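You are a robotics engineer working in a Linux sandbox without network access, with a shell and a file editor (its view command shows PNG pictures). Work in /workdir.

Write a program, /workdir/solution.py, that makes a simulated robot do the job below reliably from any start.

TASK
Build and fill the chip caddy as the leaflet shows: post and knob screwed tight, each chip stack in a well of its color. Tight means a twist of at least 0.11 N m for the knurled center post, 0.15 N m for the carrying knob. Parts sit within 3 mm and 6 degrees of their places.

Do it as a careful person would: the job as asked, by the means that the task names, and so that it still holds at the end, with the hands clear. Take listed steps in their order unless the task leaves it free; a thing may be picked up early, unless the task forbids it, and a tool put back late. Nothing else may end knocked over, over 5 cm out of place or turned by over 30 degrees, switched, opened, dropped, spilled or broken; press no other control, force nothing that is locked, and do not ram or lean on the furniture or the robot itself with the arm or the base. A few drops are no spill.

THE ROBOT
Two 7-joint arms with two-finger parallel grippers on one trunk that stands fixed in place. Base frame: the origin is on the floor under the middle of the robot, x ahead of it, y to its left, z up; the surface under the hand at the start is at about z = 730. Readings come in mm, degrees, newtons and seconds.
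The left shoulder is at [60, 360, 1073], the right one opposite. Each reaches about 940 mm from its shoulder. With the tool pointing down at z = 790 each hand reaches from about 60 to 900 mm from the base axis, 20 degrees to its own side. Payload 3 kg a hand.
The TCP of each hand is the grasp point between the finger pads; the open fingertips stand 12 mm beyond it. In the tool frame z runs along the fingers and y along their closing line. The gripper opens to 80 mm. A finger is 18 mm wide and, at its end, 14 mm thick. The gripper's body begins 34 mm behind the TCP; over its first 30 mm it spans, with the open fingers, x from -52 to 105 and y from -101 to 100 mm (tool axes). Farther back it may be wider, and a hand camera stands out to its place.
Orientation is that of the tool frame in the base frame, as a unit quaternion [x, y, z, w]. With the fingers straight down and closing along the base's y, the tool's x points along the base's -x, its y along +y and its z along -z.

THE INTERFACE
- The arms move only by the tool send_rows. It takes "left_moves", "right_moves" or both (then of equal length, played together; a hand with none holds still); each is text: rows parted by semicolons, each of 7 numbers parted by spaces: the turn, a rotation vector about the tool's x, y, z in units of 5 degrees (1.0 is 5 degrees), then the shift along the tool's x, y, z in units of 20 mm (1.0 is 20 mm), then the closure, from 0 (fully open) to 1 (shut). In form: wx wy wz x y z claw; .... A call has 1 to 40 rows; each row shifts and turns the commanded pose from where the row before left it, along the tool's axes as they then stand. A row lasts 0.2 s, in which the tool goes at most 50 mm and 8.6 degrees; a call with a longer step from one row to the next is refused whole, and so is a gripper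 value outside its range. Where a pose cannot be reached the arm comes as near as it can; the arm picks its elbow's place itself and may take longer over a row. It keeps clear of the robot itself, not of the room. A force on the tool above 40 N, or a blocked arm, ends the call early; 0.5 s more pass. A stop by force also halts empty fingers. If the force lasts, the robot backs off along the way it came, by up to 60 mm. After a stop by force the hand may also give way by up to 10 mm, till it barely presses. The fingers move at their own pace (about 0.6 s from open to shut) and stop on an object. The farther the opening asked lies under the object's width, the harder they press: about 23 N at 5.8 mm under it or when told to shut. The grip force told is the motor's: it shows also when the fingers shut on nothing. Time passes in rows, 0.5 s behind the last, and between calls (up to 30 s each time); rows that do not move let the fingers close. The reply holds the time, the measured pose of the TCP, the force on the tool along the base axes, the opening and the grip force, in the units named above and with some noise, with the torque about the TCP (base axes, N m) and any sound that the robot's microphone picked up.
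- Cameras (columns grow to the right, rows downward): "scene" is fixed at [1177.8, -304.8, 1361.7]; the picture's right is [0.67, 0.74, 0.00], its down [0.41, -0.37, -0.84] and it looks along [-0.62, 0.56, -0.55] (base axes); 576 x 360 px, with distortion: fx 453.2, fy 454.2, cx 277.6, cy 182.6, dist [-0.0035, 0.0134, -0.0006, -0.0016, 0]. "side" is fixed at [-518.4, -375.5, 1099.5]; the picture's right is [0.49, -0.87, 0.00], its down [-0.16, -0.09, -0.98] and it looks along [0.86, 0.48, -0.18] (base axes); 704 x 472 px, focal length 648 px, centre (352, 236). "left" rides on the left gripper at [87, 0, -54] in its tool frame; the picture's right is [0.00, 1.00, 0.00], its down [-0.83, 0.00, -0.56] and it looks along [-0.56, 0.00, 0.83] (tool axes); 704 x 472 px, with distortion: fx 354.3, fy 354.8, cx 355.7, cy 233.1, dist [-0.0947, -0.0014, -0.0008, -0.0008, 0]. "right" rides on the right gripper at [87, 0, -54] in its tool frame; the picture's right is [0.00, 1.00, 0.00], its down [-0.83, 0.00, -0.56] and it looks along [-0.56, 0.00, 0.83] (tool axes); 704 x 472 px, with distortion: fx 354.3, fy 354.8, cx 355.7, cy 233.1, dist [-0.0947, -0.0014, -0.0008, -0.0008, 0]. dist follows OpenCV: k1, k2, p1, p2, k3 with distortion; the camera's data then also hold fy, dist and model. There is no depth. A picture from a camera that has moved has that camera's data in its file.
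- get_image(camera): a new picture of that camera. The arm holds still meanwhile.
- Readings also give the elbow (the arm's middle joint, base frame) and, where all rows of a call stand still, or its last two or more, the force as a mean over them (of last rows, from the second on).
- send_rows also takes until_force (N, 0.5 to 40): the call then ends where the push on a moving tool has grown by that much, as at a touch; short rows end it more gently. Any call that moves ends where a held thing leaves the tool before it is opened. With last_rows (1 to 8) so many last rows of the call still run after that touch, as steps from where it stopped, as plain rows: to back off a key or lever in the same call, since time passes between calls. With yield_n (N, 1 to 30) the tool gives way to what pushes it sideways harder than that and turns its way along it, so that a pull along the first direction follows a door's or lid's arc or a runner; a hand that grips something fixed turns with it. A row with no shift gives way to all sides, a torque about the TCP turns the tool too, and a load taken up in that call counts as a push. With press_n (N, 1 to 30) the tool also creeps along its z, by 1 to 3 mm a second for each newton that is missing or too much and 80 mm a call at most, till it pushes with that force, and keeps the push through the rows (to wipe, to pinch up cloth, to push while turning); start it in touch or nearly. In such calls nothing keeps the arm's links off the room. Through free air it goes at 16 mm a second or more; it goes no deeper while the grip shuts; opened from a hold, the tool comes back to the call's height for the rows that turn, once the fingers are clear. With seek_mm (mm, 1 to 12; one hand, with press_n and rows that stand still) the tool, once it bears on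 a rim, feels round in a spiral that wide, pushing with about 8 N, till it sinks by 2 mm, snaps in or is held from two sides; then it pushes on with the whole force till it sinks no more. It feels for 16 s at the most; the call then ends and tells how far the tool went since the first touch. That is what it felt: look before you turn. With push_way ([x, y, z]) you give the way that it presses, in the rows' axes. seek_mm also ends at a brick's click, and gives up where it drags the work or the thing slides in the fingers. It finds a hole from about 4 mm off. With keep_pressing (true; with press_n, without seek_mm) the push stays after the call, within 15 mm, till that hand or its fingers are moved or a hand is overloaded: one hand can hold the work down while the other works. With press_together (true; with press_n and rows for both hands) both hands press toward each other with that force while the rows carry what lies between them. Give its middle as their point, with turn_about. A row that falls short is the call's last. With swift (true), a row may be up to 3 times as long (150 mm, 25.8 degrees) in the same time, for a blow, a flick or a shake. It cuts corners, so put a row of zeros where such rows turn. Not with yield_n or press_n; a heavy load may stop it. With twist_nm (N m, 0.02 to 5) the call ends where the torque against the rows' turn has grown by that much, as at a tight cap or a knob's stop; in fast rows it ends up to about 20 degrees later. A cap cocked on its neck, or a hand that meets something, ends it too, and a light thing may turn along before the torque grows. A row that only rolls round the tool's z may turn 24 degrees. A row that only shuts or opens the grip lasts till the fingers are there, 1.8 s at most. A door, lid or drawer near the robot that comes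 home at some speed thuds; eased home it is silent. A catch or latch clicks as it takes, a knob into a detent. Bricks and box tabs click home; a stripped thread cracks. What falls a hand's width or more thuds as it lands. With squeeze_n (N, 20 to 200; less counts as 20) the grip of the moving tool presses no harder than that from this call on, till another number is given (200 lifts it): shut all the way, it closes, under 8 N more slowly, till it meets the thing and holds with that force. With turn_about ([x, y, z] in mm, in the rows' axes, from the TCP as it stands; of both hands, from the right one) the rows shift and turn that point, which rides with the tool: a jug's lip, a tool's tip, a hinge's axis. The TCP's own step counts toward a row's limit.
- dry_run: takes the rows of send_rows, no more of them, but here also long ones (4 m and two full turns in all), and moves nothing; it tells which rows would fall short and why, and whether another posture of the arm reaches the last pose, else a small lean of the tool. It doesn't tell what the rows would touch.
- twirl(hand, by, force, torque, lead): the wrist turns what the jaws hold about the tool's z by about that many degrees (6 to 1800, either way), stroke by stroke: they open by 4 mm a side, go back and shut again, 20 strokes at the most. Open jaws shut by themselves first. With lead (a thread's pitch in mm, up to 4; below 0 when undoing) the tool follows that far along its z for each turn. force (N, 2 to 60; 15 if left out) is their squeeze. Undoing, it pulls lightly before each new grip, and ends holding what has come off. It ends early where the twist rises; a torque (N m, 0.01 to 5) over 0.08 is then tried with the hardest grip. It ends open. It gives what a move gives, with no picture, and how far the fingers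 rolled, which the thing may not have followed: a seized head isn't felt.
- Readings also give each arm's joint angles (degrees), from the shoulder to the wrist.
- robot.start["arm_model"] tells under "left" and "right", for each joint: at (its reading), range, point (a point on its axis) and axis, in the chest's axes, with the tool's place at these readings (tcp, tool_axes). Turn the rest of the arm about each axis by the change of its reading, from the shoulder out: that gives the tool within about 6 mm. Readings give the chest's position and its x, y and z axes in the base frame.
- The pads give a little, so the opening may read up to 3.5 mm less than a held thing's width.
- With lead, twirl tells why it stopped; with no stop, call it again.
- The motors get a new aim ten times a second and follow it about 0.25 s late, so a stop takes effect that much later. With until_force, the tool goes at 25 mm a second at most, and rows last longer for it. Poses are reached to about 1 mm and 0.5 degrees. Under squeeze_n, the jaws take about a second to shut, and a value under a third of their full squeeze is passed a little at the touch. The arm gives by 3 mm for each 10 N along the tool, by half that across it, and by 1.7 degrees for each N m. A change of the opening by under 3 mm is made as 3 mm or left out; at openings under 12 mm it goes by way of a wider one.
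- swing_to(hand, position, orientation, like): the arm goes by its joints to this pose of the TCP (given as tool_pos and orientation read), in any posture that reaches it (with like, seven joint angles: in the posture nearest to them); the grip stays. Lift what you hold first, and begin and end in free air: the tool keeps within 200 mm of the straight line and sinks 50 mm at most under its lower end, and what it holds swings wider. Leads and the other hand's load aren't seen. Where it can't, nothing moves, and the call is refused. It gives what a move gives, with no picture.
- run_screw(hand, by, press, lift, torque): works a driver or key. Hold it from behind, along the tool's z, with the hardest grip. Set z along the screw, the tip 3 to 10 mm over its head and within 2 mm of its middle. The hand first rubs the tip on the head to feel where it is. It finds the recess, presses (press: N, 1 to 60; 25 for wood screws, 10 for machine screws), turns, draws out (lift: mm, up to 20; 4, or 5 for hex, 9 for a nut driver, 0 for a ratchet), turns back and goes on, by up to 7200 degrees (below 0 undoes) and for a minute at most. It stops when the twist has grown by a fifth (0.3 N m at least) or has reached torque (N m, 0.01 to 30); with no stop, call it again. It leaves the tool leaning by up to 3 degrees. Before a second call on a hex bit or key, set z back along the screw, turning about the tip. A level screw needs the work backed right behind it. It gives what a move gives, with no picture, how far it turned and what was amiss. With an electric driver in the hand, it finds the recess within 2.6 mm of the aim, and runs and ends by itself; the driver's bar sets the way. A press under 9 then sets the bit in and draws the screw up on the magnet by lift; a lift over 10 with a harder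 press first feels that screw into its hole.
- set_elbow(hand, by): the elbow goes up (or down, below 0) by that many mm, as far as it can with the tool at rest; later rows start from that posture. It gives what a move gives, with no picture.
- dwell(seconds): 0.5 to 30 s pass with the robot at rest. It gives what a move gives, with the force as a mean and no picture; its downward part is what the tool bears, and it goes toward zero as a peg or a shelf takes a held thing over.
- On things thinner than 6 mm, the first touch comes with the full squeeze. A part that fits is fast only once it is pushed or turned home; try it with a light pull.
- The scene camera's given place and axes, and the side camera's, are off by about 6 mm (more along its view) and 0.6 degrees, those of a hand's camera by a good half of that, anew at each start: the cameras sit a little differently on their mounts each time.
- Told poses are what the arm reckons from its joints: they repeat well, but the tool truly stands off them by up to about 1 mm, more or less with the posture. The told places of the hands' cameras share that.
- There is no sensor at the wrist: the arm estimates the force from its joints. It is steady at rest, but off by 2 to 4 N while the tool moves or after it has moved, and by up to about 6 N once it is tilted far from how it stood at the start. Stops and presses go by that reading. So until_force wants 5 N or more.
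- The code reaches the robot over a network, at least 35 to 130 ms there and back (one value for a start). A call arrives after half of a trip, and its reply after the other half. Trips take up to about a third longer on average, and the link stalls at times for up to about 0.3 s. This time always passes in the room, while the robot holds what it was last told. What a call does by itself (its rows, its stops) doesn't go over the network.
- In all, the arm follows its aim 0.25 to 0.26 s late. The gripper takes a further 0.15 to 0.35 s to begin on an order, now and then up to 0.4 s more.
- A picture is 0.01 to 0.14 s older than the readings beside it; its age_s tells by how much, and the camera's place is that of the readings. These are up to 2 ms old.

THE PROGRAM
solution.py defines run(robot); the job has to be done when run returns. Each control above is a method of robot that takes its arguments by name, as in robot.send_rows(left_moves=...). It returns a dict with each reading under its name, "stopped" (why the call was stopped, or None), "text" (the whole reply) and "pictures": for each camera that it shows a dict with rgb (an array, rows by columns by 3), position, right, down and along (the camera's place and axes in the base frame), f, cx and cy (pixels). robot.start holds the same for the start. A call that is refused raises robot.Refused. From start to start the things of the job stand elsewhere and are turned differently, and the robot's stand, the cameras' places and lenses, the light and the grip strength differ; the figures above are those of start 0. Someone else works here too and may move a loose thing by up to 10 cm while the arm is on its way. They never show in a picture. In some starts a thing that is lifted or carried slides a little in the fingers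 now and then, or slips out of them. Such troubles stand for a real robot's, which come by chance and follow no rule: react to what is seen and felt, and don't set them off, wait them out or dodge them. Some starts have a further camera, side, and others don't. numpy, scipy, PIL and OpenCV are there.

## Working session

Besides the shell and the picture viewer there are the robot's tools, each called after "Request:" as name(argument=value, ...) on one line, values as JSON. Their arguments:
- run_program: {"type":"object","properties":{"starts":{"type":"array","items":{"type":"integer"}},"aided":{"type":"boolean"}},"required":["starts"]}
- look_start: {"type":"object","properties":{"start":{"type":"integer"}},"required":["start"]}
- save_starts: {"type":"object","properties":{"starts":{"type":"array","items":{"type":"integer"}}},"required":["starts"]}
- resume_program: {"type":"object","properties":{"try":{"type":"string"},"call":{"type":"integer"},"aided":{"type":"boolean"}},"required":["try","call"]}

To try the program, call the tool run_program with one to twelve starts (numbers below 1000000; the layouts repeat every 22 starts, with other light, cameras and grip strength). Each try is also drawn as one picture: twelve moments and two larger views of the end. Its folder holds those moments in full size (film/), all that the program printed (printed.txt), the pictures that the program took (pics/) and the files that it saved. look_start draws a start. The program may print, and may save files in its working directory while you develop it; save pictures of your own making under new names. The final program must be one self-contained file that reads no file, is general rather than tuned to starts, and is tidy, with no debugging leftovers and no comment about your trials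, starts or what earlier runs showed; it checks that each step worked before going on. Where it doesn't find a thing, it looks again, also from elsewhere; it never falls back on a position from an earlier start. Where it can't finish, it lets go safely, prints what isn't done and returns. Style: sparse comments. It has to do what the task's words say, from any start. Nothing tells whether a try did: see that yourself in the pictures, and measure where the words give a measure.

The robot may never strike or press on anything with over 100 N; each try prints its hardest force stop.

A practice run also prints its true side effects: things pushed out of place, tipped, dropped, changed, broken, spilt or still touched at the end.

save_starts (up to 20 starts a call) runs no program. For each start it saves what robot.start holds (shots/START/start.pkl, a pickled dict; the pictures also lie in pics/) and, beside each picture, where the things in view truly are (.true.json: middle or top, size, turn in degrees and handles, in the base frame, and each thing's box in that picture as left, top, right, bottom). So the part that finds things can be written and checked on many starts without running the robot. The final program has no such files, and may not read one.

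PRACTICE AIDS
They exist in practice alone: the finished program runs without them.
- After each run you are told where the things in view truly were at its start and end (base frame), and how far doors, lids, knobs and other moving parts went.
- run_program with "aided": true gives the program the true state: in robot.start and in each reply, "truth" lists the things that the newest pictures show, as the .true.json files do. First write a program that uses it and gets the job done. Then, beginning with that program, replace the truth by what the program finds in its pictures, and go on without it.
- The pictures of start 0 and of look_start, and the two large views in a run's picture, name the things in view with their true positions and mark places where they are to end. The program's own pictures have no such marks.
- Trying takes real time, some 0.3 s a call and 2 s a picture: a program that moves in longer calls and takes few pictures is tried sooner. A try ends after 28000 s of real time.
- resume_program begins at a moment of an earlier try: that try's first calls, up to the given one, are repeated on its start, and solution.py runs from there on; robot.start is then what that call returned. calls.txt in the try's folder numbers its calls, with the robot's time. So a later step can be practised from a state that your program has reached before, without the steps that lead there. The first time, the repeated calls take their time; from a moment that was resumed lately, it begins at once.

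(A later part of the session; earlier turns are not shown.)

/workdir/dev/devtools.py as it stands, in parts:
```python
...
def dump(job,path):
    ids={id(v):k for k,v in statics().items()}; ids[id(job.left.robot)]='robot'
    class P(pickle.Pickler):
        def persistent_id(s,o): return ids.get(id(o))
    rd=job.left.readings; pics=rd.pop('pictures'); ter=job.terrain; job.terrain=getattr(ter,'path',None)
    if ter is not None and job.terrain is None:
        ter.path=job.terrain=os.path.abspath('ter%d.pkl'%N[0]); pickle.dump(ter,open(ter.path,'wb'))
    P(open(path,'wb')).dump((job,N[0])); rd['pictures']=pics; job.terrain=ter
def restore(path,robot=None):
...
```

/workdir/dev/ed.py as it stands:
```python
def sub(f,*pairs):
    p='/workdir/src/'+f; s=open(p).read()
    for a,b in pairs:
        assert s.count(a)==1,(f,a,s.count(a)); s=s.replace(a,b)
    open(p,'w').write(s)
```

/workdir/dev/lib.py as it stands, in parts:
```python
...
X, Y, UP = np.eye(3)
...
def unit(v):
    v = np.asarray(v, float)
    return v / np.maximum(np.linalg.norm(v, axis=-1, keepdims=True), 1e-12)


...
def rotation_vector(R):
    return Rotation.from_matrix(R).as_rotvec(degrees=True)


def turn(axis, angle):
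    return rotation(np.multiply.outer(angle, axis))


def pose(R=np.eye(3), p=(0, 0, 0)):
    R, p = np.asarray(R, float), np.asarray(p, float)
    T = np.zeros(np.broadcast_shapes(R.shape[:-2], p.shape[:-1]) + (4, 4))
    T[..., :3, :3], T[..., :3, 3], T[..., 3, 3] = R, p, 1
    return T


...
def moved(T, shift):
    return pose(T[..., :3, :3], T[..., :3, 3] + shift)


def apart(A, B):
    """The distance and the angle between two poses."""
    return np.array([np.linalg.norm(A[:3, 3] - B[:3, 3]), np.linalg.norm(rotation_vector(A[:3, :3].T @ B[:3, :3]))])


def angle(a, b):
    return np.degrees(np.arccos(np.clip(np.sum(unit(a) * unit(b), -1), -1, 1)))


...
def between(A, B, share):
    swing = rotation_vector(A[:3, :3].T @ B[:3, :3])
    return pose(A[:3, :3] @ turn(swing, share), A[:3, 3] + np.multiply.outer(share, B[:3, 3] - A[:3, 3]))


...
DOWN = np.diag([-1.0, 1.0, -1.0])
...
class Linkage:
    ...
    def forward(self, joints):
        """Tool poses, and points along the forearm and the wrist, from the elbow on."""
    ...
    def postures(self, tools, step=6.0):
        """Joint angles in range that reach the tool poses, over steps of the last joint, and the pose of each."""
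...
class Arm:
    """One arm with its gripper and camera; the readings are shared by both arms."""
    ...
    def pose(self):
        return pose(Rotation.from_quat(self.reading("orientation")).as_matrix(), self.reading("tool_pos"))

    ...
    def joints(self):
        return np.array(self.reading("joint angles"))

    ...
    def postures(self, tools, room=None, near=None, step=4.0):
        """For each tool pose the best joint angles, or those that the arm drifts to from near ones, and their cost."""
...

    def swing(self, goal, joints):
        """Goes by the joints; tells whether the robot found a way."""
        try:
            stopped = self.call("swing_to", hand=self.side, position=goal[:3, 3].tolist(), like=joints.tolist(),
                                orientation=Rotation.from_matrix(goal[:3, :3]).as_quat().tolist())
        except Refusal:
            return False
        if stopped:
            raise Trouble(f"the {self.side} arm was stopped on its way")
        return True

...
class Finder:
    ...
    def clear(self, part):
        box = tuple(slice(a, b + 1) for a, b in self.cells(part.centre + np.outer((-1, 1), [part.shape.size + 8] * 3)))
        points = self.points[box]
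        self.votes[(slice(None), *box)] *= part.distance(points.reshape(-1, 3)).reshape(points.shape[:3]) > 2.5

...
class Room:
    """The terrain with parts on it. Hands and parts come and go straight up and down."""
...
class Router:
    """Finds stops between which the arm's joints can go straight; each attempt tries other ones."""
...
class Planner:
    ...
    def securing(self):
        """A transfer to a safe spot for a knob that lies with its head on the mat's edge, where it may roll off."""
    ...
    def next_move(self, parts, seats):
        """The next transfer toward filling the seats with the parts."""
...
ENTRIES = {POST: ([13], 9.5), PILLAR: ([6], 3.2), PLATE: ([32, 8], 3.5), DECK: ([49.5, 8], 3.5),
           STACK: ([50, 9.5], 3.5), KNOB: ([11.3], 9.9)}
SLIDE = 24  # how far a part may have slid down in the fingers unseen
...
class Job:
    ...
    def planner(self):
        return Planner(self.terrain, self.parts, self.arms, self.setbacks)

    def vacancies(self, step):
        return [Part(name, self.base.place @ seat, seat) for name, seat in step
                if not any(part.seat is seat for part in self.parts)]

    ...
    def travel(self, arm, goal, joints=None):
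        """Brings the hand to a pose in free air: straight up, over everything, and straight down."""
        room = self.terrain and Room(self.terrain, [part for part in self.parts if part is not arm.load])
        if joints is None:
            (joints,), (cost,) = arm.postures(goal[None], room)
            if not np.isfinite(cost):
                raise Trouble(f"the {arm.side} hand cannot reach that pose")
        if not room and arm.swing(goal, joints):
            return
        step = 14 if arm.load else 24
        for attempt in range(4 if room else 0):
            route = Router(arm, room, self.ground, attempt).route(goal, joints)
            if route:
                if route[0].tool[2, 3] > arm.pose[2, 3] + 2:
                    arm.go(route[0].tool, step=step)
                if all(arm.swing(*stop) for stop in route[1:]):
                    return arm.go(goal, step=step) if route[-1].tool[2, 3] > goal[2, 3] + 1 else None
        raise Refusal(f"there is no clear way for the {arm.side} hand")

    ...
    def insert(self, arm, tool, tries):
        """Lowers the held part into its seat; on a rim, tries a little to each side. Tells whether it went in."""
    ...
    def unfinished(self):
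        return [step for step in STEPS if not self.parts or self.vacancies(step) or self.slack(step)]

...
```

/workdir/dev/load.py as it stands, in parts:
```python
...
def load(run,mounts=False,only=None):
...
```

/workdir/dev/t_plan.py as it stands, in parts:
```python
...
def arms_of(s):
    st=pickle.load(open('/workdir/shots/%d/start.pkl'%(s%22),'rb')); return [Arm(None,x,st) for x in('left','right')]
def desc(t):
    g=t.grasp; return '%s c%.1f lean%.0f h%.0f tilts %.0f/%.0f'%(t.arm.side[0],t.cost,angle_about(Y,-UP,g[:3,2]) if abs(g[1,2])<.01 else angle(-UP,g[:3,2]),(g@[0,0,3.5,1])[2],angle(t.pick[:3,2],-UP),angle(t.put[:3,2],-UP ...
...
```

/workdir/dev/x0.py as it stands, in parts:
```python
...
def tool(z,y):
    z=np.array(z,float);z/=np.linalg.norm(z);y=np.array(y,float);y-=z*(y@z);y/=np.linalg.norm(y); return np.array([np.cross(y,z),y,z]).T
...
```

```bash
cd /workdir/dev && cat t_route.py && cat > t_ref.py <<'EOF'
from load import *
from lib import *
import devtools as D, t_plan
def show(run,ck,q0,sec=False):
    job=D.restore('/workdir/runs/%s/ck%d.pkl'%(run,ck)); step=job.unfinished()[0]; seats=job.vacancies(step)
    parts=[p for p in job.parts if p.seat is None and any(p.name==s.name for s in seats)]
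    t=job.planner.securing() if sec else job.planner.next_move(parts,seats); print(t_plan.desc(t),t.pick_joints.round(),t.put_joints.round())
    arm=t.arm; arm.load,arm.grasp=t.part,t.grasp
    T=arm.linkage.forward(np.array([q0],float))[0][0]; r=arm.readings
    r[arm.side+'_tool_pos']=T[:3,3]; r[arm.side+'_orientation']=Rotation.from_matrix(T[:3,:3]).as_quat(); r[arm.side+'_joint angles']=q0; r[arm.side+'_grip_width']=t.width
    goal=moved(t.put,((t.target.seat is not None)*ENTRIES[t.part.shape][0][0]+SLIDE)*UP)
    room=Room(job.terrain,[p for p in job.parts if p is not t.part])
    print(arm.linkage.low,arm.linkage.high)
    for a in range(4):
        route=Router(arm,room,job.ground,a).route(goal,t.put_joints)
        print(a,route and [(s.tool[:3,3].round(),s.joints.round()) for s in route])
show('042_start82',69,[9,29,39,141,-112,44,-35])
show('042_start114',50,[4,79,27,43,24,51,96],True)
EOF
OMP_NUM_THREADS=1 python3 t_ref.py
```

```text
from t_plan import *
import lib, devtools as D
from multiprocessing import Pool
def put_arm(arm,T,j):
    r=arm.readings; s=arm.side
    r[s+'_tool_pos']=T[:3,3]; r[s+'_orientation']=Rotation.from_matrix(T[:3,:3]).as_quat(); r[s+'_joint angles']=j
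def go(arm,room,g,T,j,out,tag):
    (j,),(c,)=arm.postures(T[None],None,j,2) if j is not None else arm.postures(T[None],room)
    for a in range(4):
        r=Router(arm,room,g,a).route(T,j)
        if r: break
    if not r: out.append(tag+' NO ROUTE')
    elif a or len(r)>2: out.append('%s a%d z%s'%(tag,a,[int(s.tool[2,3]) for s in r]))
    put_arm(arm,T,j)
def one(s):
    parts,ter,arms=world(s); T=parts[0].place; parts[0].seat=np.eye(4); out=['== %d'%s]; g=T[2,3]-29
    for step in STEPS:
        seats=[Part(n,T@l,l) for n,l in step]; n=0
        while seats and n<12:
            n+=1; cand=[p for p in parts if p.seat is None and any(p.name==x.name for x in seats)]
            try: x=Planner(ter,parts,arms,0).next_move(cand,seats)
            except Trouble as e:
                out.append('FAIL %s'%e); pickle.dump(([(p.name,p.place,p.seat is not None) for p in parts],[(x.name,x.place) for x in seats],arms[0].readings),open('/tmp/fail%d.pkl'%s,'wb')); parts=[p for p in parts if p not in cand]; break
            arm=x.arm; other=[a for a in arms if a is not arm][0]; room=Room(ter,parts); nm=x.part.name[:3]
            if x.cost>9: out.append(nm+' '+desc(x))
            P=pose(DOWN,PARKS[other.side])
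            if apart(other.pose,P)[0]>10: go(other,room,g,P,None,out,'park '+other.side)
            go(arm,room,g,moved(x.pick,70*UP),x.pick_joints,out,nm+' to')
            up=moved(x.pick,35*UP); put_arm(arm,up,arm.postures(up[None],None,x.pick_joints,2)[0][0])
            arm.load,arm.grasp=x.part,x.grasp; room=Room(ter,[p for p in parts if p is not x.part])
            go(arm,room,g,moved(x.put,((x.target.seat is not None)*ENTRIES[x.part.shape][0][0]+24)*UP),x.put_joints,out,nm+' carry')
            arm.load=None; up=moved(x.put,70*UP); put_arm(arm,up,arm.postures(up[None],None,x.put_joints,2)[0][0])
            x.part.place=x.target.place; x.part.seat=x.target.seat
            if x.target in seats: seats.remove(x.target)
    return '; '.join(out)
if __name__=='__main__':
    for r in Pool(2).imap(one,[int(a) for a in sys.argv[1:]] or STARTS): print(r,flush=True)
l c5.8 lean-52 h58 tilts 38/52 [  22.   32.   26.  138. -114.   42.  -29.] [  34.   25.  -32.  138.  129.   45. -149.]
[-164.  -99. -164.    6. -164.  -33. -209.] [164.  99. 164. 174. 164. 179. 119.]
0 None
1 None
2 None
3 None
r c15.9 lean115 h51 tilts 46/35 [  2.  91.  43.  33.   4.  53. 101.] [ 17.  51.  35. 102. -76.  65. -39.]
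[-164.  -99. -164.    6. -164.  -33. -209.] [164.  99. 164. 174. 164. 179. 119.]
0 [(array([839., -45., 911.]), array([ 6., 64., 18., 53., 35., 55., 97.])), (array([536.,  36., 911.]), array([ 10.,  35.,  44., 107., -65.,  71., -49.]))]
1 [(array([839., -45., 911.]), array([ 6., 64., 18., 53., 35., 55., 97.])), (array([536.,  36., 911.]), array([ 10.,  35.,  44., 107., -65.,  71., -49.]))]
2 [(array([ 839.,  -45., 1061.]), array([ 11.,  55.,   7.,  46.,  41.,  68., 105.])), (array([ 632., -137., 1078.]), array([-40.,  28.,  72., 102., -28.,  71.,  31.])), (array([ 536.,   36., 1061.]), array([  9.,  20.,  46., 103., -50.,  77., -63.]))]
3 [(array([ 839.,  -45., 1061.]), array([ 11.,  55.,   7.,  46.,  41.,  68., 105.])), (array([532., -19., 985.]), array([ -6.,  15.,  43., 117., -13.,  52., -25.])), (array([ 536.,   36., 1061.]), array([  9.,  20.,  46., 103., -50.,  77., -63.]))]
```

```bash
cd /workdir/dev && cat > t_sw.py <<'EOF'
from load import *
from lib import *
import t_plan
arms=dict(zip('lr',t_plan.arms_of(0)))
def feats(arm,a,b):
    tools,links=arm.linkage.forward(np.linspace(a,b,41).astype(float)); p=tools[:,:3,3]
    d=p[-1]-p[0]; t=np.clip((p-p[0])@d/(d@d+1e-6),0,1); stray=np.linalg.norm(p-p[0]-np.outer(t,d),axis=1).max()
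    sink=min(p[[0,-1],2])-p[:,2].min()
    sl=between(tools[0],tools[-1],np.linspace(0,1,41))
    dev=np.linalg.norm(rotation_vector(np.swapaxes(sl[:,:3,:3],1,2)@tools[:,:3,:3]),axis=1).max()
    tilt=angle(tools[:,:3,2],-UP); total=apart(tools[0],tools[-1])[1]
    steps=np.linalg.norm(rotation_vector(np.swapaxes(tools[:-1,:3,:3],1,2)@tools[1:,:3,:3]),axis=1).sum()
    up0=tools[0,:3,:3].T@UP; lean=angle(tools[:,:3,:3]@up0,UP)
    return np.array([stray,sink,dev,tilt.max()-tilt[[0,-1]].max(),total,steps,lean.max(),lean[-1],np.abs(np.subtract(a,b)).max()])
if __name__=='__main__':
  rows=[]
  for f in sorted(glob.glob('/workdir/runs/0[34]*/log.txt')):
    q={}
    for l in open(f):
        m=re.match(r' (\d+) ([lr]) (\w+) .*q=\[([^]]*)\].* w=([\d.]+)/([\d.]+)',l)
        if not m:
            m2=re.match(r' (\d+) ([lr]) send',l)
            if m2: q.pop(m2.group(2),None)
            continue
        s=m.group(2); j=np.array(m.group(4).split(),float)
        if m.group(3)=='swing' and 'refused' not in l and s in q: rows.append(np.r_[float(m.group(6))>5,feats(arms[s],q[s],j)])
        q[s]=j
  rows=np.array(rows); np.set_printoptions(precision=0,suppress=True,linewidth=160)
  print('stray sink dev tilt+ total steps leanmax leanend dq')
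  for held in (0,1):
    r=rows[rows[:,0]==held,1:]; print(held,len(r)); print(np.percentile(r,[50,90,99,99.8,100],axis=0))
  print('refused')
  for s,a,b in [('r',[1,64,27,55,25,53,100],[10,35,44,107,-65,71,-49]),('r',[2,56,26,48,24,65,110],[-40,28,72,102,-28,71,31]),('r',[2,56,26,48,24,65,110],[-6,15,43,117,-13,52,-25]),('r',[2,56,26,48,24,65,110],[-31,20,69,96,-19,77,61]),('l',[-20,23,49,114,-22,52,-129],[34,5,-32,138,110,45,-149])]:
    print(feats(arms[s],a,b))
EOF
OMP_NUM_THREADS=1 python3 t_sw.py
```

```text
stray sink dev tilt+ total steps leanmax leanend dq
0 1753
[[ 14.   0.   3.   0.  32.  35.   6.   1.  54.]
 [122.  11.  20.   4. 164. 179.  32.  28. 121.]
 [158.  29. 180.  21. 180. 216.  72.  68. 192.]
 [182.  33. 180.  27. 180. 276.  86.  82. 235.]
 [201.  78. 180.  31. 180. 291. 101.  91. 242.]]
1 450
[[ 21.   0.   4.   0.  71.  72.   5.   1.  69.]
 [ 56.  13.  35.   5. 158. 182.  80.  80. 139.]
 [107.  30. 180.  14. 180. 260.  91.  91. 217.]
 [137.  34. 180.  17. 180. 282.  93.  93. 228.]
 [141.  36. 180.  17. 180. 301.  95.  95. 240.]]
refused
[ 39.  24. 178.   0. 125. 245.  41.  12. 149.]
[ 18.   0.   9.   0. 118. 119.  46.  46.  79.]
[ 37.   0.  17.   0. 173. 176.  52.  46. 135.]
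[35.  0.  8.  0. 93. 94. 46. 46. 49.]
[ 63.  45.  15.   0. 123. 127.  64.  64. 132.]
```

```bash
cd /workdir && cat > solution.py <<'EOF'
import sys; sys.path.insert(0,'/workdir/dev')
import lib, pickle, time
from lib import *
def run(robot):
    st=pickle.load(open('/workdir/shots/4/start.pkl','rb'))
    rd=dict(robot.start); rd['pictures']=st['pictures']; rd.setdefault('arm_model',st['arm_model'])
    arm=Arm(robot,'right',rd); out=[]; rng=np.random.default_rng(1); t0=time.time()
    home=(arm.pose,arm.joints)
    for i in range(150):
        if time.time()-t0>420: break
        T=pose(turn(UP,rng.uniform(0,360))@turn(X,rng.uniform(0,50))@turn(UP,rng.uniform(0,360))@DOWN,rng.uniform((400,-300,1020),(840,50,1160)))
        (j,),(c,)=arm.postures(T[None],None,arm.joints,2)
        if not np.isfinite(c): continue
        tools,_=arm.linkage.forward(np.linspace(arm.joints,j,30))
        if tools[:,2,3].min()<990: continue
        q=arm.joints; ok=arm.swing(T,j); out.append((q,j,ok,arm.joints))
    pickle.dump(out,open('sw.pkl','wb')); print(len(out),sum(o[2] for o in out))
EOF
```

```text
(no output)
```

Request:
resume_program(try="042_start114", call=60)

```text
start 114: the program ran to its end; ended at 343 s after 81 calls; force stops 0; side effects: cc handle is still touched; picture: runs/043_start114/film.png
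truly, at the start (base frame, mm): caddy base middle [583.0, 196.0, 755.0], turned 0.0 degrees; brass pillar middle [545.0, -42.0, 764.0], turned -65.0 degrees; brass pillar middle [691.0, -59.0, 739.0], turned 80.0 degrees; brass pillar middle [863.0, -1.0, 755.0], turned -57.0 degrees; brass pillar middle [581.0, 24.0, 764.0], turned -101.0 degrees; guide plate middle [366.0, 66.0, 751.0], turned 0.0 degrees; white chip stack middle [819.0, 214.0, 780.0], turned 0.0 degrees; red chip stack middle [745.0, 285.0, 780.0], turned 47.0 degrees; green chip stack middle [796.0, 56.0, 780.0], turned -41.0 degrees; blue chip stack middle [746.0, 141.0, 780.0], turned 141.0 degrees; white chip stack middle [746.0, -6.0, 780.0], turned -176.0 degrees; red chip stack middle [917.0, 132.0, 750.0], turned 85.0 degrees; green chip stack middle [746.0, 213.0, 780.0], turned -78.0 degrees; blue chip stack middle [828.0, 304.0, 780.0], turned 128.0 degrees; purple card deck middle [307.0, 258.0, 783.0], turned 0.0 degrees; purple card deck middle [405.0, 259.0, 783.0], turned 0.0 degrees
truly, at the end (base frame, mm): caddy base middle [583.0, 196.0, 755.0], turned 0.0 degrees; brass pillar middle [545.0, -42.0, 764.0], turned -65.0 degrees; brass pillar middle [691.0, -59.0, 739.0], turned 80.0 degrees; brass pillar middle [863.0, -1.0, 755.0], turned -57.0 degrees; brass pillar middle [581.0, 24.0, 764.0], turned -101.0 degrees; guide plate middle [366.0, 66.0, 751.0], turned 0.0 degrees; white chip stack middle [819.0, 214.0, 780.0], turned 0.0 degrees; red chip stack middle [745.0, 285.0, 780.0], turned 47.0 degrees; green chip stack middle [796.0, 56.0, 780.0], turned -41.0 degrees; blue chip stack middle [746.0, 141.0, 780.0], turned 141.0 degrees; white chip stack middle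 [746.0, -6.0, 780.0], turned -176.0 degrees; red chip stack middle [917.0, 132.0, 750.0], turned 85.0 degrees; green chip stack middle [746.0, 213.0, 780.0], turned -78.0 degrees; blue chip stack middle [828.0, 304.0, 780.0], turned 128.0 degrees; purple card deck middle [307.0, 258.0, 783.0], turned 0.0 degrees; purple card deck middle [405.0, 259.0, 783.0], turned 0.0 degrees
81 66
```

```bash
cd /workdir/dev && cat > t_sw2.py <<'EOF'
from t_sw import *
np.set_printoptions(precision=0,suppress=True,linewidth=190)
out=pickle.load(open('/workdir/runs/043_start114/sw.pkl','rb'))
arm=arms['r']
rows=[(feats(arm,q,j),q,j,ok,e) for q,j,ok,e in out]
rows.sort(key=lambda r:r[0][4])
for f,q,j,ok,e in rows:
    T=arm.linkage.forward(np.array([q,j],float))[0]
    if not ok or f[4]>100: print('ok ' if ok else 'REF',f,q,j,angle(T[:,:3,2],-UP),np.abs(e-j).max().round() if ok else '')
EOF
OMP_NUM_THREADS=1 python3 t_sw2.py
```

```text
REF [153.   0. 176.   0.  60. 301.  58.  25. 247.] [   9.   48.   50.   53.  -65.   91. -194.] [-26. -68.  42. 158.  26.  52.  53.] [31. 35.] 
REF [375.   0. 177.   0.  83. 305.  58.  58. 255.] [   9.   48.   50.   53.  -65.   91. -194.] [-123.  -41.  120.   71.   31.  113.   61.] [31. 27.] 
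REF [ 23.   0.  20.   0.  97. 106.  55.  55.  62.] [-88.  22. 128. 124. -54.  76.   6.] [-26.  51.  68.  80.  -4. 105.  59.] [35. 49.] 
ok  [ 51.   0.  11.   0. 105. 107.  14.   7.  83.] [ -85.   -8.  119.  118.    1.   74. -102.] [-128.  -52.  132.   59.   46.   86.  -19.] [18. 10.] 2.0
ok  [ 38.   0.   3.   0. 109. 109.  42.  42.  58.] [ -75.   36.  100.  138.  -57.   28. -179.] [-102.   12.  122.  121.   -0.   69. -121.] [32. 10.] 7.0
ok  [ 16.   7.   7.   0. 112. 113.  15.  15.  99.] [-103.  -29.  111.  104.   18.   48.  -30.] [-64. -32.  72. 122.  29.  91.  69.] [22. 20.] 2.0
ok  [ 17.   5.   8.   0. 116. 118.  49.  49.  96.] [-20.  68.  94.  68. -61. 139. -85.] [ -32.   67.  101.   94.  -56.   95. -181.] [38. 11.] 2.0
REF [180.   0. 178.   0. 118. 254.  69.  40. 163.] [  2.  56.  26.  48.  24.  65. 110.] [111. -45. -58. 140. -57.  60. -53.] [46. 20.] 
ok  [ 91.   0.  12.   0. 118. 119.  47.  47.  83.] [-126.  -58.  128.   53.    4.   93.   88.] [-92.  20. 131. 124. -52.  75.   5.] [39. 35.] 4.0
REF [289.   0. 180.   0. 119. 252.  38.  38. 206.] [ -44.   86.  124.   89.  -65.  130. -208.] [-115.  -65.  101.   57.   40.   60.   -3.] [18. 42.] 
REF [327.   0. 179.   0. 119. 245.  74.  65. 181.] [   9.   48.   50.   53.  -65.   91. -194.] [-96. -65.  96. 114.  52.  29. -13.] [31. 47.] 
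REF [ 64.  39.  23.   0. 126. 136.  21.  21.  86.] [ -75.   36.  100.  138.  -57.   28. -179.] [-63. -48.  86. 123.   8.  55. -93.] [32. 42.] 
ok  [154.   0.  20.   0. 128. 134.  25.  17.  77.] [-62. -29.  71. 122.  27.  90.  71.] [ 13.  47.  28.  61. -45.  59.  -3.] [20. 28.] 1.0
ok  [190.   0.  19.   0. 132. 137.  24.  24.  96.] [ 23.  43.   0.  43.  -6.  96. -27.] [ 102.  -50.  -60.  134.  -23.   61. -123.] [ 6. 26.] 2.0
ok  [ 26.   0.   3.   0. 132. 132.  60.  60.  78.] [-20. -47.  42. 159.  86.  48.  39.] [ 26. -42.  -4. 154.   9.  50. -39.] [45. 21.] 0.0
ok  [ 39.   0.  10.   0. 132. 134.  27.  26. 113.] [ 97. -27. -73. 128. -16.  28. -76.] [ 138.  -58.  -87.   96.  -37.   88. -189.] [37. 21.] 1.0
ok  [177.   0. 179.   0. 133. 234.  34.  16. 151.] [-36. -44.  59. 151.  78.  58. -42.] [   7.   49.   54.   53.  -68.   92. -193.] [31. 31.] 4.0
ok  [259.   0.  20.   0. 134. 139.  31.  31. 112.] [  88.  -69.  -64.  135.  -38.   61. -138.] [ 23.  43.   1.  43.  -6.  96. -27.] [36.  6.] 0.0
ok  [ 95.   0.  17.  11. 135. 139.  62.  59. 112.] [ 12.  48.  28.  61. -46.  60.  -3.] [  80.  -18.  -39.  131.  -53.   53. -115.] [28. 36.] 5.0
ok  [ 32.   0. 178.   0. 138. 226.  49.  49. 191.] [ -95.   15.  116.  121.   -4.   69. -118.] [-119.  -37.  114.   83.   73.   80.   73.] [10. 39.] 1.0
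REF [192.   0. 179.   5. 139. 232.  85.  55. 215.] [  22.   34.   -1.   77.   31.   30. -180.] [-69. -29.  85. 125.  47.  55.  35.] [46. 14.] 
ok  [554.   0. 177.  30. 141. 224.  84.  70. 192.] [ 134.  -73.  -87.  104.  -65.   44. -179.] [-30. -44.  68. 131.  40.  49.  13.] [45. 25.] 2.0
REF [198.   0.  11.   1. 143. 144.  49.  48.  98.] [-98. -32.  99.  92.  40.  87. -89.] [ -19.   65.   70.   77.  -38.   42. -187.] [ 9. 40.] 
ok  [148.   0.  27.   0. 144. 152.  23.  23. 110.] [-21. -48.  43. 151.  29.  63. -31.] [ -15.   59.   66.   55.  -20.   93. -141.] [ 9. 32.] 2.0
REF [ 76.   4. 177.   0. 146. 217.  38.  38. 162.] [ -75.   36.  100.  138.  -57.   28. -179.] [-77. -31.  96. 108.  29.  65. -17.] [32.  6.] 
ok  [187.   0. 177.  11. 155. 206.  21.  12. 135.] [ 110.  -65.  -67.  134.  -58.   85. -168.] [-24. -50.  45. 151.  32.  64. -33.] [3. 9.] 3.0
ok  [ 94.  51. 176.   2. 156. 206.  55.  54. 172.] [ 29.  26. -12.  72.  20. 109. 109.] [ -3.  59.  80.  44. -39. 119. -63.] [30. 25.] 1.0
ok  [177.   0. 178.   0. 157. 203.  21.  21. 138.] [ 48.  44. -34.  61.  23.  81.  47.] [117. -67. -56. 137. -61.  76. -91.] [ 0. 21.] 4.0
ok  [ 97.   0. 178.   0. 159. 202.  35.  35. 176.] [ 43.  -2. -20. 106.   8.  86.  39.] [  88.  -70.  -64.  134.  -40.   62. -137.] [13. 36.] 2.0
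REF [187.   0. 178.   0. 162. 206.  39.  39. 170.] [-119.  -41.  127.   82.   32.   78.   -5.] [ -41.   21.   64.  110.  -39.   92. -175.] [ 5. 34.] 
REF [129.   0.  31.   0. 163. 172.  21.  21. 150.] [-28. -42.  68. 131.  38.  48.  14.] [ -23.   68.   76.   52.  -28.  116. -135.] [25. 41.] 
REF [ 37.   0.  14.   2. 164. 166.  37.  37. 108.] [-62. -29.  71. 122.  27.  90.  71.] [-39.  64.  88.  92. -45.  83. -37.] [20. 20.] 
REF [427.   0.  10.   0. 165. 166.  19.  19. 151.] [-126.  -58.  128.   53.    4.   93.   88.] [-44.  63.  89.  73. -49.  83. -63.] [39. 20.] 
ok  [ 55.   0.   5.   0. 168. 168.  25.  25. 115.] [ 76.  27. -61. 101.  19.  68.  -6.] [ 107.  -22.  -73.  129.  -51.   50. -121.] [ 6. 24.] 3.0
ok  [144.   0.   9.   0. 169. 170.  19.  18. 117.] [ -52.   74.  112.   92.  -64.  105. -206.] [-98. -33.  98.  92.  41.  87. -89.] [9. 9.] 1.0
ok  [ 46.  11. 177.   0. 170. 197.  34.  34. 178.] [-16.  33.  56.  85. -17.  68.  93.] [-20.  67.  93.  68. -61. 139. -85.] [13. 38.] 0.0
ok  [ 71.  30.  20.   0. 170. 175.  25.  25.  89.] [-32. -46.  44. 146.  56.  73.  56.] [-30.  30.  82. 117. -31.  61. -33.] [23.  3.] 2.0
ok  [  6.   0.  15.   0. 171. 174.  30.  23. 166.] [-26.   8.  46.  99.   0. 103.  -7.] [ -27.   37.   53.   77.  -32.   75. -173.] [29.  6.] 0.0
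ok  [ 19.   0. 177.   0. 175. 185.  15.  13. 174.] [  49.    9.  -24.  101.  -10.   69. -127.] [ 49.  44. -35.  61.  24.  82.  47.] [13.  0.] 2.0
REF [ 85.   0.  20.   0. 176. 179.  16.  16. 153.] [ -38.   64.   84.   78.  -43.  103. -170.] [-51. -36.  79. 115.  40.  53. -17.] [24. 23.] 
ok  [ 82.   0. 175.   8. 178. 193.  41.  15. 172.] [  -7.  -23.   29.  145.   19.   40. -176.] [ 29.  59. -48.  41.  40.  92.  -3.] [17.  2.] 4.0
```

```bash
cd /workdir/dev && cat > t_sw3.py <<'EOF'
from t_sw import *
np.set_printoptions(precision=0,suppress=True,linewidth=190)
out=pickle.load(open('/workdir/runs/043_start114/sw.pkl','rb'))
arm=arms['r']
tm=[float(l.split()[1]) for l in open('/workdir/runs/043_start114/calls.txt') if 'swing' in l and int(l.split()[0])>60] 
print(len(tm)); 
def f2(arm,q,j):
    tools,links=arm.linkage.forward(np.linspace(q,j,41).astype(float)); R=tools[:,:3,:3]
    u=np.swapaxes(R,1,2)@UP
    arc=unit(np.linspace(u[0],u[-1],50)); off=np.min(np.degrees(np.arccos(np.clip(u@arc.T,-1,1))),1).max()
    z=R[:,:,2]; arc=unit(np.linspace(z[0],z[-1],50)); offz=np.min(np.degrees(np.arccos(np.clip(z@arc.T,-1,1))),1).max()
    p=tools[:,:3,3]; sync=np.linalg.norm(p-np.linspace(p[0],p[-1],41),axis=1).max()
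    return np.array([off,offz,sync,np.linalg.norm(p[-1]-p[0]),p[-1,2]-p[0,2]])
rows=[];k=0
for q,j,ok,e in out:
    dt=0
    if ok:
        dt=tm[k]-tm[k-1] if 0<k<len(tm) else 0; k+=1
    rows.append((f2(arm,q,j),feats(arm,q,j),ok,dt,q,j))
rows.sort(key=lambda r:r[0][0])
for a,b,ok,dt,q,j in rows: print('ok ' if ok else 'REF',a,b[[0,1,8]],'%.1f'%dt,'%.0f'%(b[8]/max(dt-0.6,.1)) if ok else j)
EOF
OMP_NUM_THREADS=1 python3 t_sw3.py; head -70 ../runs/043_start114/calls.txt | tail -14
```

```text
66
ok  [  0.   1.   4. 121. -97.] [ 3.  0. 19.] 1.4 24
ok  [ 1.  0.  3. 98. 89.] [ 2.  0. 16.] 1.2 27
ok  [  1.   7. 100. 337. -93.] [98.  0. 87.] 3.3 32
ok  [  1.   2.  26. 143. -99.] [20.  0. 46.] 1.9 36
ok  [  2.   1.  42. 242.   8.] [42. 31. 80.] 3.2 31
ok  [  2.   1.  28. 206.  65.] [27.  0. 45.] 2.1 30
ok  [  2.   2.  15. 238.  87.] [15.  0. 26.] 1.6 26
ok  [  3.   8.  51. 277. 115.] [50.  3. 43.] 2.0 31
ok  [  3.   2.  22. 114.  11.] [18. 12. 42.] 1.9 33
ok  [   3.    2.   20.  210. -110.] [18.  0. 49.] 2.2 31
ok  [  3.   2.  63. 165.   2.] [42.  0. 79.] 3.0 33
ok  [  3.   1.  18. 173. -12.] [18. 10. 32.] 1.6 32
ok  [  4.   1.  12.  83. -70.] [ 8.  0. 35.] 1.7 32
ok  [  4.   4.  17. 164.  48.] [15.  0. 38.] 2.6 19
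ok  [  4.  11.  66. 189.  24.] [19.  0. 68.] 2.8 31
ok  [  4.  27. 271. 272.  -7.] [259.   0. 112.] 4.0 33
ok  [  5.   1.  19. 310.  47.] [19.  0. 43.] 2.6 22
REF [  5.  31. 460. 165.  82.] [427.   0. 151.] 0.0 [-44.  63.  89.  73. -49.  83. -63.]
ok  [   5.    2.   31.  152. -121.] [30.  0. 40.] 2.2 25
ok  [  5.   4. 172. 237.  51.] [164.   0.  86.] 3.2 33
ok  [  5.   6.  59. 367. -63.] [54.  0. 68.] 2.8 31
ok  [  6.  16. 200. 233.  -8.] [200.   0.  70.] 3.8 22
ok  [  6.   6.  75. 300. 103.] [73.  0. 61.] 2.6 30
ok  [  6.   4.  45.  72. -52.] [ 39.   0. 113.] 3.4 40
ok  [  6.   5. 115. 289.  65.] [115.   0.  82.] 3.3 31
ok  [  6.  10.  78. 202. -14.] [78.  0. 58.] 2.6 29
ok  [  7.   1.  20. 161. -66.] [ 19.   0. 174.] 4.8 42
ok  [  7.   4.  81. 337.  97.] [80.  0. 71.] 0.0 706
ok  [  7.   2.  10. 127. -32.] [10.  0. 88.] 2.8 40
ok  [  7.   3.  54. 260.   1.] [51.  0. 83.] 2.9 36
ok  [  8.   5. 144. 103.   1.] [144.   0. 117.] 4.8 28
ok  [  8.  10.  17. 227.  14.] [17.  0. 62.] 2.7 29
ok  [  8.  15. 118. 134.  41.] [111.  40.  77.] 3.4 28
ok  [  9.   4.  43. 234. -19.] [43.  0. 65.] 2.8 30
ok  [  9.   3.  99. 236. 111.] [91.  0. 83.] 3.2 32
ok  [  9.  15.  74. 226. -77.] [71. 30. 89.] 3.6 30
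ok  [   9.   17.   85.  158. -122.] [84.  0. 73.] 3.2 28
REF [ 10.  12. 307. 331.   3.] [289.   0. 206.] 0.0 [-115.  -65.  101.   57.   40.   60.   -3.]
ok  [10.  9. 49. 97. 53.] [38.  0. 58.] 2.5 31
REF [ 10.   3. 132. 308. 121.] [ 85.   0. 153.] 0.0 [-51. -36.  79. 115.  40.  53. -17.]
ok  [10.  7. 55. 85. 22.] [ 55.   0. 115.] 3.9 35
ok  [ 10.  21. 190. 314.  -8.] [190.   0.  96.] 3.6 32
REF [10.  6. 83. 66. 36.] [ 76.   4. 162.] 0.0 [-77. -31.  96. 108.  29.  65. -17.]
ok  [ 11.   3.  17. 243. -13.] [16.  7. 99.] 3.2 38
ok  [ 11.  10.  41. 267. -88.] [39. 12. 64.] 2.9 28
ok  [ 11.   1.  50. 167. -21.] [ 46.  11. 178.] 5.2 39
ok  [ 12.   2.  77. 287.  11.] [77.  0. 86.] 3.2 33
ok  [ 12.   4.  91. 307. -89.] [88.  0. 51.] 2.7 24
ok  [ 13.   5.  47. 116.  47.] [ 9.  0. 62.] 2.8 28
ok  [ 13.   7. 148. 345.   2.] [148.   0. 110.] 4.7 27
REF [13.  6. 66. 43. 24.] [64. 39. 86.] 0.0 [-63. -48.  86. 123.   8.  55. -93.]
ok  [ 13.  13. 194. 324.  89.] [177.   0. 138.] 4.6 35
ok  [ 14.   1.   6. 252. -27.] [  6.   0. 166.] 4.8 40
REF [ 14.   1. 204. 316. -76.] [129.   0. 150.] 0.0 [ -23.   68.   76.   52.  -28.  116. -135.]
ok  [ 14.   1.  73.  66. -49.] [56.  0. 82.] 2.8 37
ok  [ 14.   3.  80. 176. -32.] [50.  0. 82.] 3.2 32
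ok  [ 16.   7.  40. 143.  15.] [38.  0. 99.] 3.2 38
ok  [ 16.   4.  46. 230.  63.] [ 46.  21. 100.] 3.3 37
REF [ 16.  10. 189. 236.   6.] [187.   0. 170.] 0.0 [ -41.   21.   64.  110.  -39.   92. -175.]
ok  [ 18.  16. 210.  81.  15.] [187.   0. 135.] 4.5 35
ok  [19.  5. 30. 64. 46.] [26.  0. 78.] 3.2 30
REF [ 19.  15. 382. 192. -48.] [375.   0. 255.] 0.0 [-123.  -41.  120.   71.   31.  113.   61.]
ok  [ 19.   3.  17. 151.  19.] [17.  5. 96.] 3.8 30
ok  [ 19.  17. 108. 363. -50.] [104.   0. 249.] 6.9 39
ok  [22. 10. 47. 71. -3.] [46.  0. 71.] 3.0 30
REF [  24.   13.  277.  254. -130.] [198.   0.  98.] 0.0 [ -19.   65.   70.   77.  -38.   42. -187.]
REF [ 24.   3.  46. 208. -41.] [ 37.   0. 108.] 0.0 [-39.  64.  88.  92. -45.  83. -37.]
ok  [ 24.   6. 156. 392. -28.] [154.   0.  77.] 4.5 20
ok  [ 25.   2.  33. 225.  48.] [ 32.   0. 191.] 5.3 41
ok  [ 27.  19. 111. 326. -31.] [ 82.   0. 172.] 5.1 38
ok  [ 28.  13. 116. 113.  -1.] [ 97.   0. 176.] 4.9 41
REF [ 29.   8.  53. 118. -78.] [23.  0. 62.] 0.0 [-26.  51.  68.  80.  -4. 105.  59.]
ok  [ 32.  12.  96. 307.  81.] [ 95.   0. 112.] 4.3 30
ok  [ 33.  24. 182. 346. 115.] [177.   0. 151.] 6.5 26
REF [ 36.  15. 187. 425.  36.] [180.   0. 163.] 0.0 [111. -45. -58. 140. -57.  60. -53.]
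ok  [36. 15. 96. 84. 25.] [ 94.  51. 172.] 5.4 36
ok  [ 57.  22.  72. 126. -48.] [ 71.   0. 155.] 5.1 34
REF [ 57.   5. 154. 427.   6.] [153.   0. 247.] 0.0 [-26. -68.  42. 158.  26.  52.  53.]
REF [ 60.  10. 198. 288. -92.] [192.   0. 215.] 0.0 [-69. -29.  85. 125.  47.  55.  35.]
REF [  62.   32.  389.  275. -105.] [327.   0. 181.] 0.0 [-96. -65.  96. 114.  52.  29. -13.]
ok  [ 72.  36. 587. 266.  25.] [554.   0. 192.] 6.9 30
57 111.1 s send_rows
58 111.2 s get_image
59 114.1 s send_rows
60 117.0 s send_rows
61 120.0 s swing_to
62 124.9 s swing_to
63 128.9 s swing_to
64 132.5 s swing_to
65 135.1 s swing_to
66 139.9 s swing_to
67 144.5 s swing_to
68 146.4 s swing_to
69 149.6 s swing_to
70 154.1 s swing_to
```

```bash
cd /workdir/dev && python3 - <<'EOF'
from ed import sub
sub('40_arm.py',
('''    def swing(self, goal, joints):
        """Goes by the joints; tells whether the robot found a way."""
''','''    def swing(self, goal, joints, halvings=3):
        """Goes by the joints, in shorter legs where the robot finds no way in one; tells whether it got there."""
'''),
('''        except Refusal:
            return False
''','''        except Refusal:
            middle = (self.joints + joints) / 2
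            legs = (self.linkage.forward(middle[None])[0][0], middle), (goal, joints)
            return halvings > 0 and all(self.swing(*leg, halvings - 1) for leg in legs)
'''))
sub('70_job.py',("arm.swing(goal, joints):","arm.swing(goal, joints, 0):"))
EOF
cd .. && python3 dev/build.py && cat > solution.py <<'EOF'
import sys; sys.path.insert(0,'/workdir/dev')
import lib, pickle, time
from lib import *
def run(robot):
    st=pickle.load(open('/workdir/shots/4/start.pkl','rb'))
    rd=dict(robot.start); rd['pictures']=st['pictures']; rd.setdefault('arm_model',st['arm_model'])
    arm=Arm(robot,'right',rd); out=[]; rng=np.random.default_rng(1); t0=time.time()
    calls=[]; orig=arm.call
    def call(c,**a):
        try: r=orig(c,**a); calls.append(1); return r
        except Refusal: calls.append(0); raise
    arm.call=call
    for i in range(300):
        if time.time()-t0>400: break
        T=pose(turn(UP,rng.uniform(0,360))@turn(X,rng.uniform(0,50))@turn(UP,rng.uniform(0,360))@DOWN,rng.uniform((400,-300,1020),(840,50,1160)))
        (j,),(c,)=arm.postures(T[None],None,arm.joints,2)
        if not np.isfinite(c): continue
        tools,_=arm.linkage.forward(np.linspace(arm.joints,j,30)); p=tools[:,:3,3]
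        if tools[:,2,3].min()<990 or np.abs(j-arm.joints).max()<70 or np.linalg.norm(np.cross(p - p[0], unit(p[-1] - p[0] + 0.01)), axis=1).max()>160: continue
        q=arm.joints; calls.clear(); ok=arm.swing(T,j); out.append((q,j,ok,arm.joints))
        if calls!=[1]: print(ok,calls,q.round(),j.round(),np.abs(arm.joints-j).max().round())
    pickle.dump(out,open('sw.pkl','wb')); print(len(out),sum(o[2] for o in out))
EOF
```

```text
(no output)
```

Request:
resume_program(try="042_start114", call=60)

```text
start 114: the program crashed; ended at 311 s after 73 calls; force stops 0; side effects: cc handle on the floor; picture: runs/044_start114/film.png
truly, at the start (base frame, mm): caddy base middle [583.0, 196.0, 755.0], turned 0.0 degrees; brass pillar middle [545.0, -42.0, 764.0], turned -65.0 degrees; brass pillar middle [691.0, -59.0, 739.0], turned 80.0 degrees; brass pillar middle [863.0, -1.0, 755.0], turned -57.0 degrees; brass pillar middle [581.0, 24.0, 764.0], turned -101.0 degrees; guide plate middle [366.0, 66.0, 751.0], turned 0.0 degrees; white chip stack middle [819.0, 214.0, 780.0], turned 0.0 degrees; red chip stack middle [745.0, 285.0, 780.0], turned 47.0 degrees; green chip stack middle [796.0, 56.0, 780.0], turned -41.0 degrees; blue chip stack middle [746.0, 141.0, 780.0], turned 141.0 degrees; white chip stack middle [746.0, -6.0, 780.0], turned -176.0 degrees; red chip stack middle [917.0, 132.0, 750.0], turned 85.0 degrees; green chip stack middle [746.0, 213.0, 780.0], turned -78.0 degrees; blue chip stack middle [828.0, 304.0, 780.0], turned 128.0 degrees; purple card deck middle [307.0, 258.0, 783.0], turned 0.0 degrees; purple card deck middle [405.0, 259.0, 783.0], turned 0.0 degrees
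truly, at the end (base frame, mm): caddy base middle [583.0, 196.0, 755.0], turned 0.0 degrees; brass pillar middle [545.0, -42.0, 764.0], turned -65.0 degrees; brass pillar middle [691.0, -59.0, 739.0], turned 80.0 degrees; brass pillar middle [863.0, -1.0, 755.0], turned -57.0 degrees; brass pillar middle [581.0, 24.0, 764.0], turned -101.0 degrees; guide plate middle [366.0, 66.0, 751.0], turned 0.0 degrees; white chip stack middle [819.0, 214.0, 780.0], turned 0.0 degrees; red chip stack middle [745.0, 285.0, 780.0], turned 47.0 degrees; green chip stack middle [796.0, 56.0, 780.0], turned -41.0 degrees; blue chip stack middle [746.0, 141.0, 780.0], turned 141.0 degrees; white chip stack middle [746.0, -6.0, 780.0], turned -176.0 degrees; red chip stack middle [917.0, 132.0, 750.0], turned 85.0 degrees; green chip stack middle [746.0, 213.0, 780.0], turned -78.0 degrees; blue chip stack middle [828.0, 304.0, 780.0], turned 128.0 degrees; purple card deck middle [307.0, 258.0, 783.0], turned 0.0 degrees; purple card deck middle [405.0, 259.0, 783.0], turned 0.0 degrees
. -37.] 3.0
True [0, 1, 1] [  22.   34.   -1.   77.   31.   29. -179.] [ 29.  59. -48.  41.  40.  92.  -3.] 5.0
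True [0, 1, 1] [ 27.  58. -42.  41.  35.  91.  -2.] [ 92.  30. -74. 122.  98.  34.  23.] 3.0
True [0, 1, 0, 0, 1, 1, 1] [-50. -24.  74. 143.  97.  13.  20.] [ -43.   12.  101.  116.  -52.   83. -129.] 1.0
True [0, 1, 1] [ -32.   37.   93.   99.  -22.   97. -101.] [-122.  -43.  104.   78.   47.   94.   49.] 1.0
Traceback (most recent call last):
  File "/workdir/dev/lib.py", line 624, in call
    reply = getattr(self.robot, control)(**arguments)
Refused: it found no way there; nothing moved

During handling of the above exception, another exception occurred:

Traceback (most recent call last):
  File "/workdir/dev/lib.py", line 726, in swing
    stopped = self.call("swing_to", hand=self.side, position=goal[:3, 3].tolist(), like=joints.tolist(),
  File "solution.py", line 10, in call
    try: r=orig(c,**a); calls.append(1); return r
           ~~~~^^^^^^^
  File "/workdir/dev/lib.py", line 626, in call
    raise Refusal(f"{control} was refused: {reason}")
lib.Refusal: swing_to was refused: it found no way there; nothing moved

During handling of the above exception, another exception occurred:

Traceback (most recent call last):
  File "solution.py", line 20, in run
    q=arm.joints; calls.clear(); ok=arm.swing(T,j); out.append((q,j,ok,arm.joints))
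                                    ~~~~~~~~~^^^^^
  File "/workdir/dev/lib.py", line 731, in swing
    return halvings > 0 and all(self.swing(*leg, halvings - 1) for leg in legs)
                            ~~~^^^^^^^^^^^^^^^^^^^^^^^^^^^^^^^^^^^^^^^^^^^^^^^^
  File "/workdir/dev/lib.py", line 731, in <genexpr>
    return halvings > 0 and all(self.swing(*leg, halvings - 1) for leg in legs)
                                ~~~~~~~~~~^^^^^^^^^^^^^^^^^^^^
  File "/workdir/dev/lib.py", line 733, in swing
    raise Trouble(f"the {self.side} arm was stopped on its way")
lib.Trouble: the right arm was stopped on its way
```

```bash
cd /workdir && head -20 runs/044_start114/printed.txt | cut -c1-200; tail -5 runs/044_start114/calls.txt; ls runs/044_start114
```

```text
True [0, 1, 1] [ 130.   47. -115.  136.   46.   72.  113.] [138. -36. -93. 107. -44.  73.  31.] 2.0
True [0, 0, 1, 1, 1] [136. -25. -91. 118. -64.  87. -45.] [ 45.  26. -40.  85.  57.  70.  77.] 3.0
True [0, 1, 1] [ 57.  27. -39.  84.  30.  72.  68.] [118. -32. -84. 135. -70.  24. -83.] 2.0
True [0, 1, 1] [ -26.   36.   52.   77.  -31.   74. -173.] [-51. -36.  79. 115.  40.  53. -17.] 3.0
True [0, 1, 1] [-62. -29.  71. 122.  27.  90.  70.] [-39.  64.  88.  92. -45.  83. -37.] 3.0
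True [0, 1, 1] [  22.   34.   -1.   77.   31.   29. -179.] [ 29.  59. -48.  41.  40.  92.  -3.] 5.0
True [0, 1, 1] [ 27.  58. -42.  41.  35.  91.  -2.] [ 92.  30. -74. 122.  98.  34.  23.] 3.0
True [0, 1, 0, 0, 1, 1, 1] [-50. -24.  74. 143.  97.  13.  20.] [ -43.   12.  101.  116.  -52.   83. -129.] 1.0
True [0, 1, 1] [ -32.   37.   93.   99.  -22.   97. -101.] [-122.  -43.  104.   78.   47.   94.   49.] 1.0
Traceback (most recent call last):
  File "/workdir/dev/lib.py", line 624, in call
    reply = getattr(self.robot, control)(**arguments)
Refused: it found no way there; nothing moved

During handling of the above exception, another exception occurred:
116 299.1 s swing_to
117 301.6 s swing_to
118 304.7 s swing_to
119 309.5 s swing_to
120 311.4 s swing_to
calls.txt
film
film.png
printed.txt
solution.py
```

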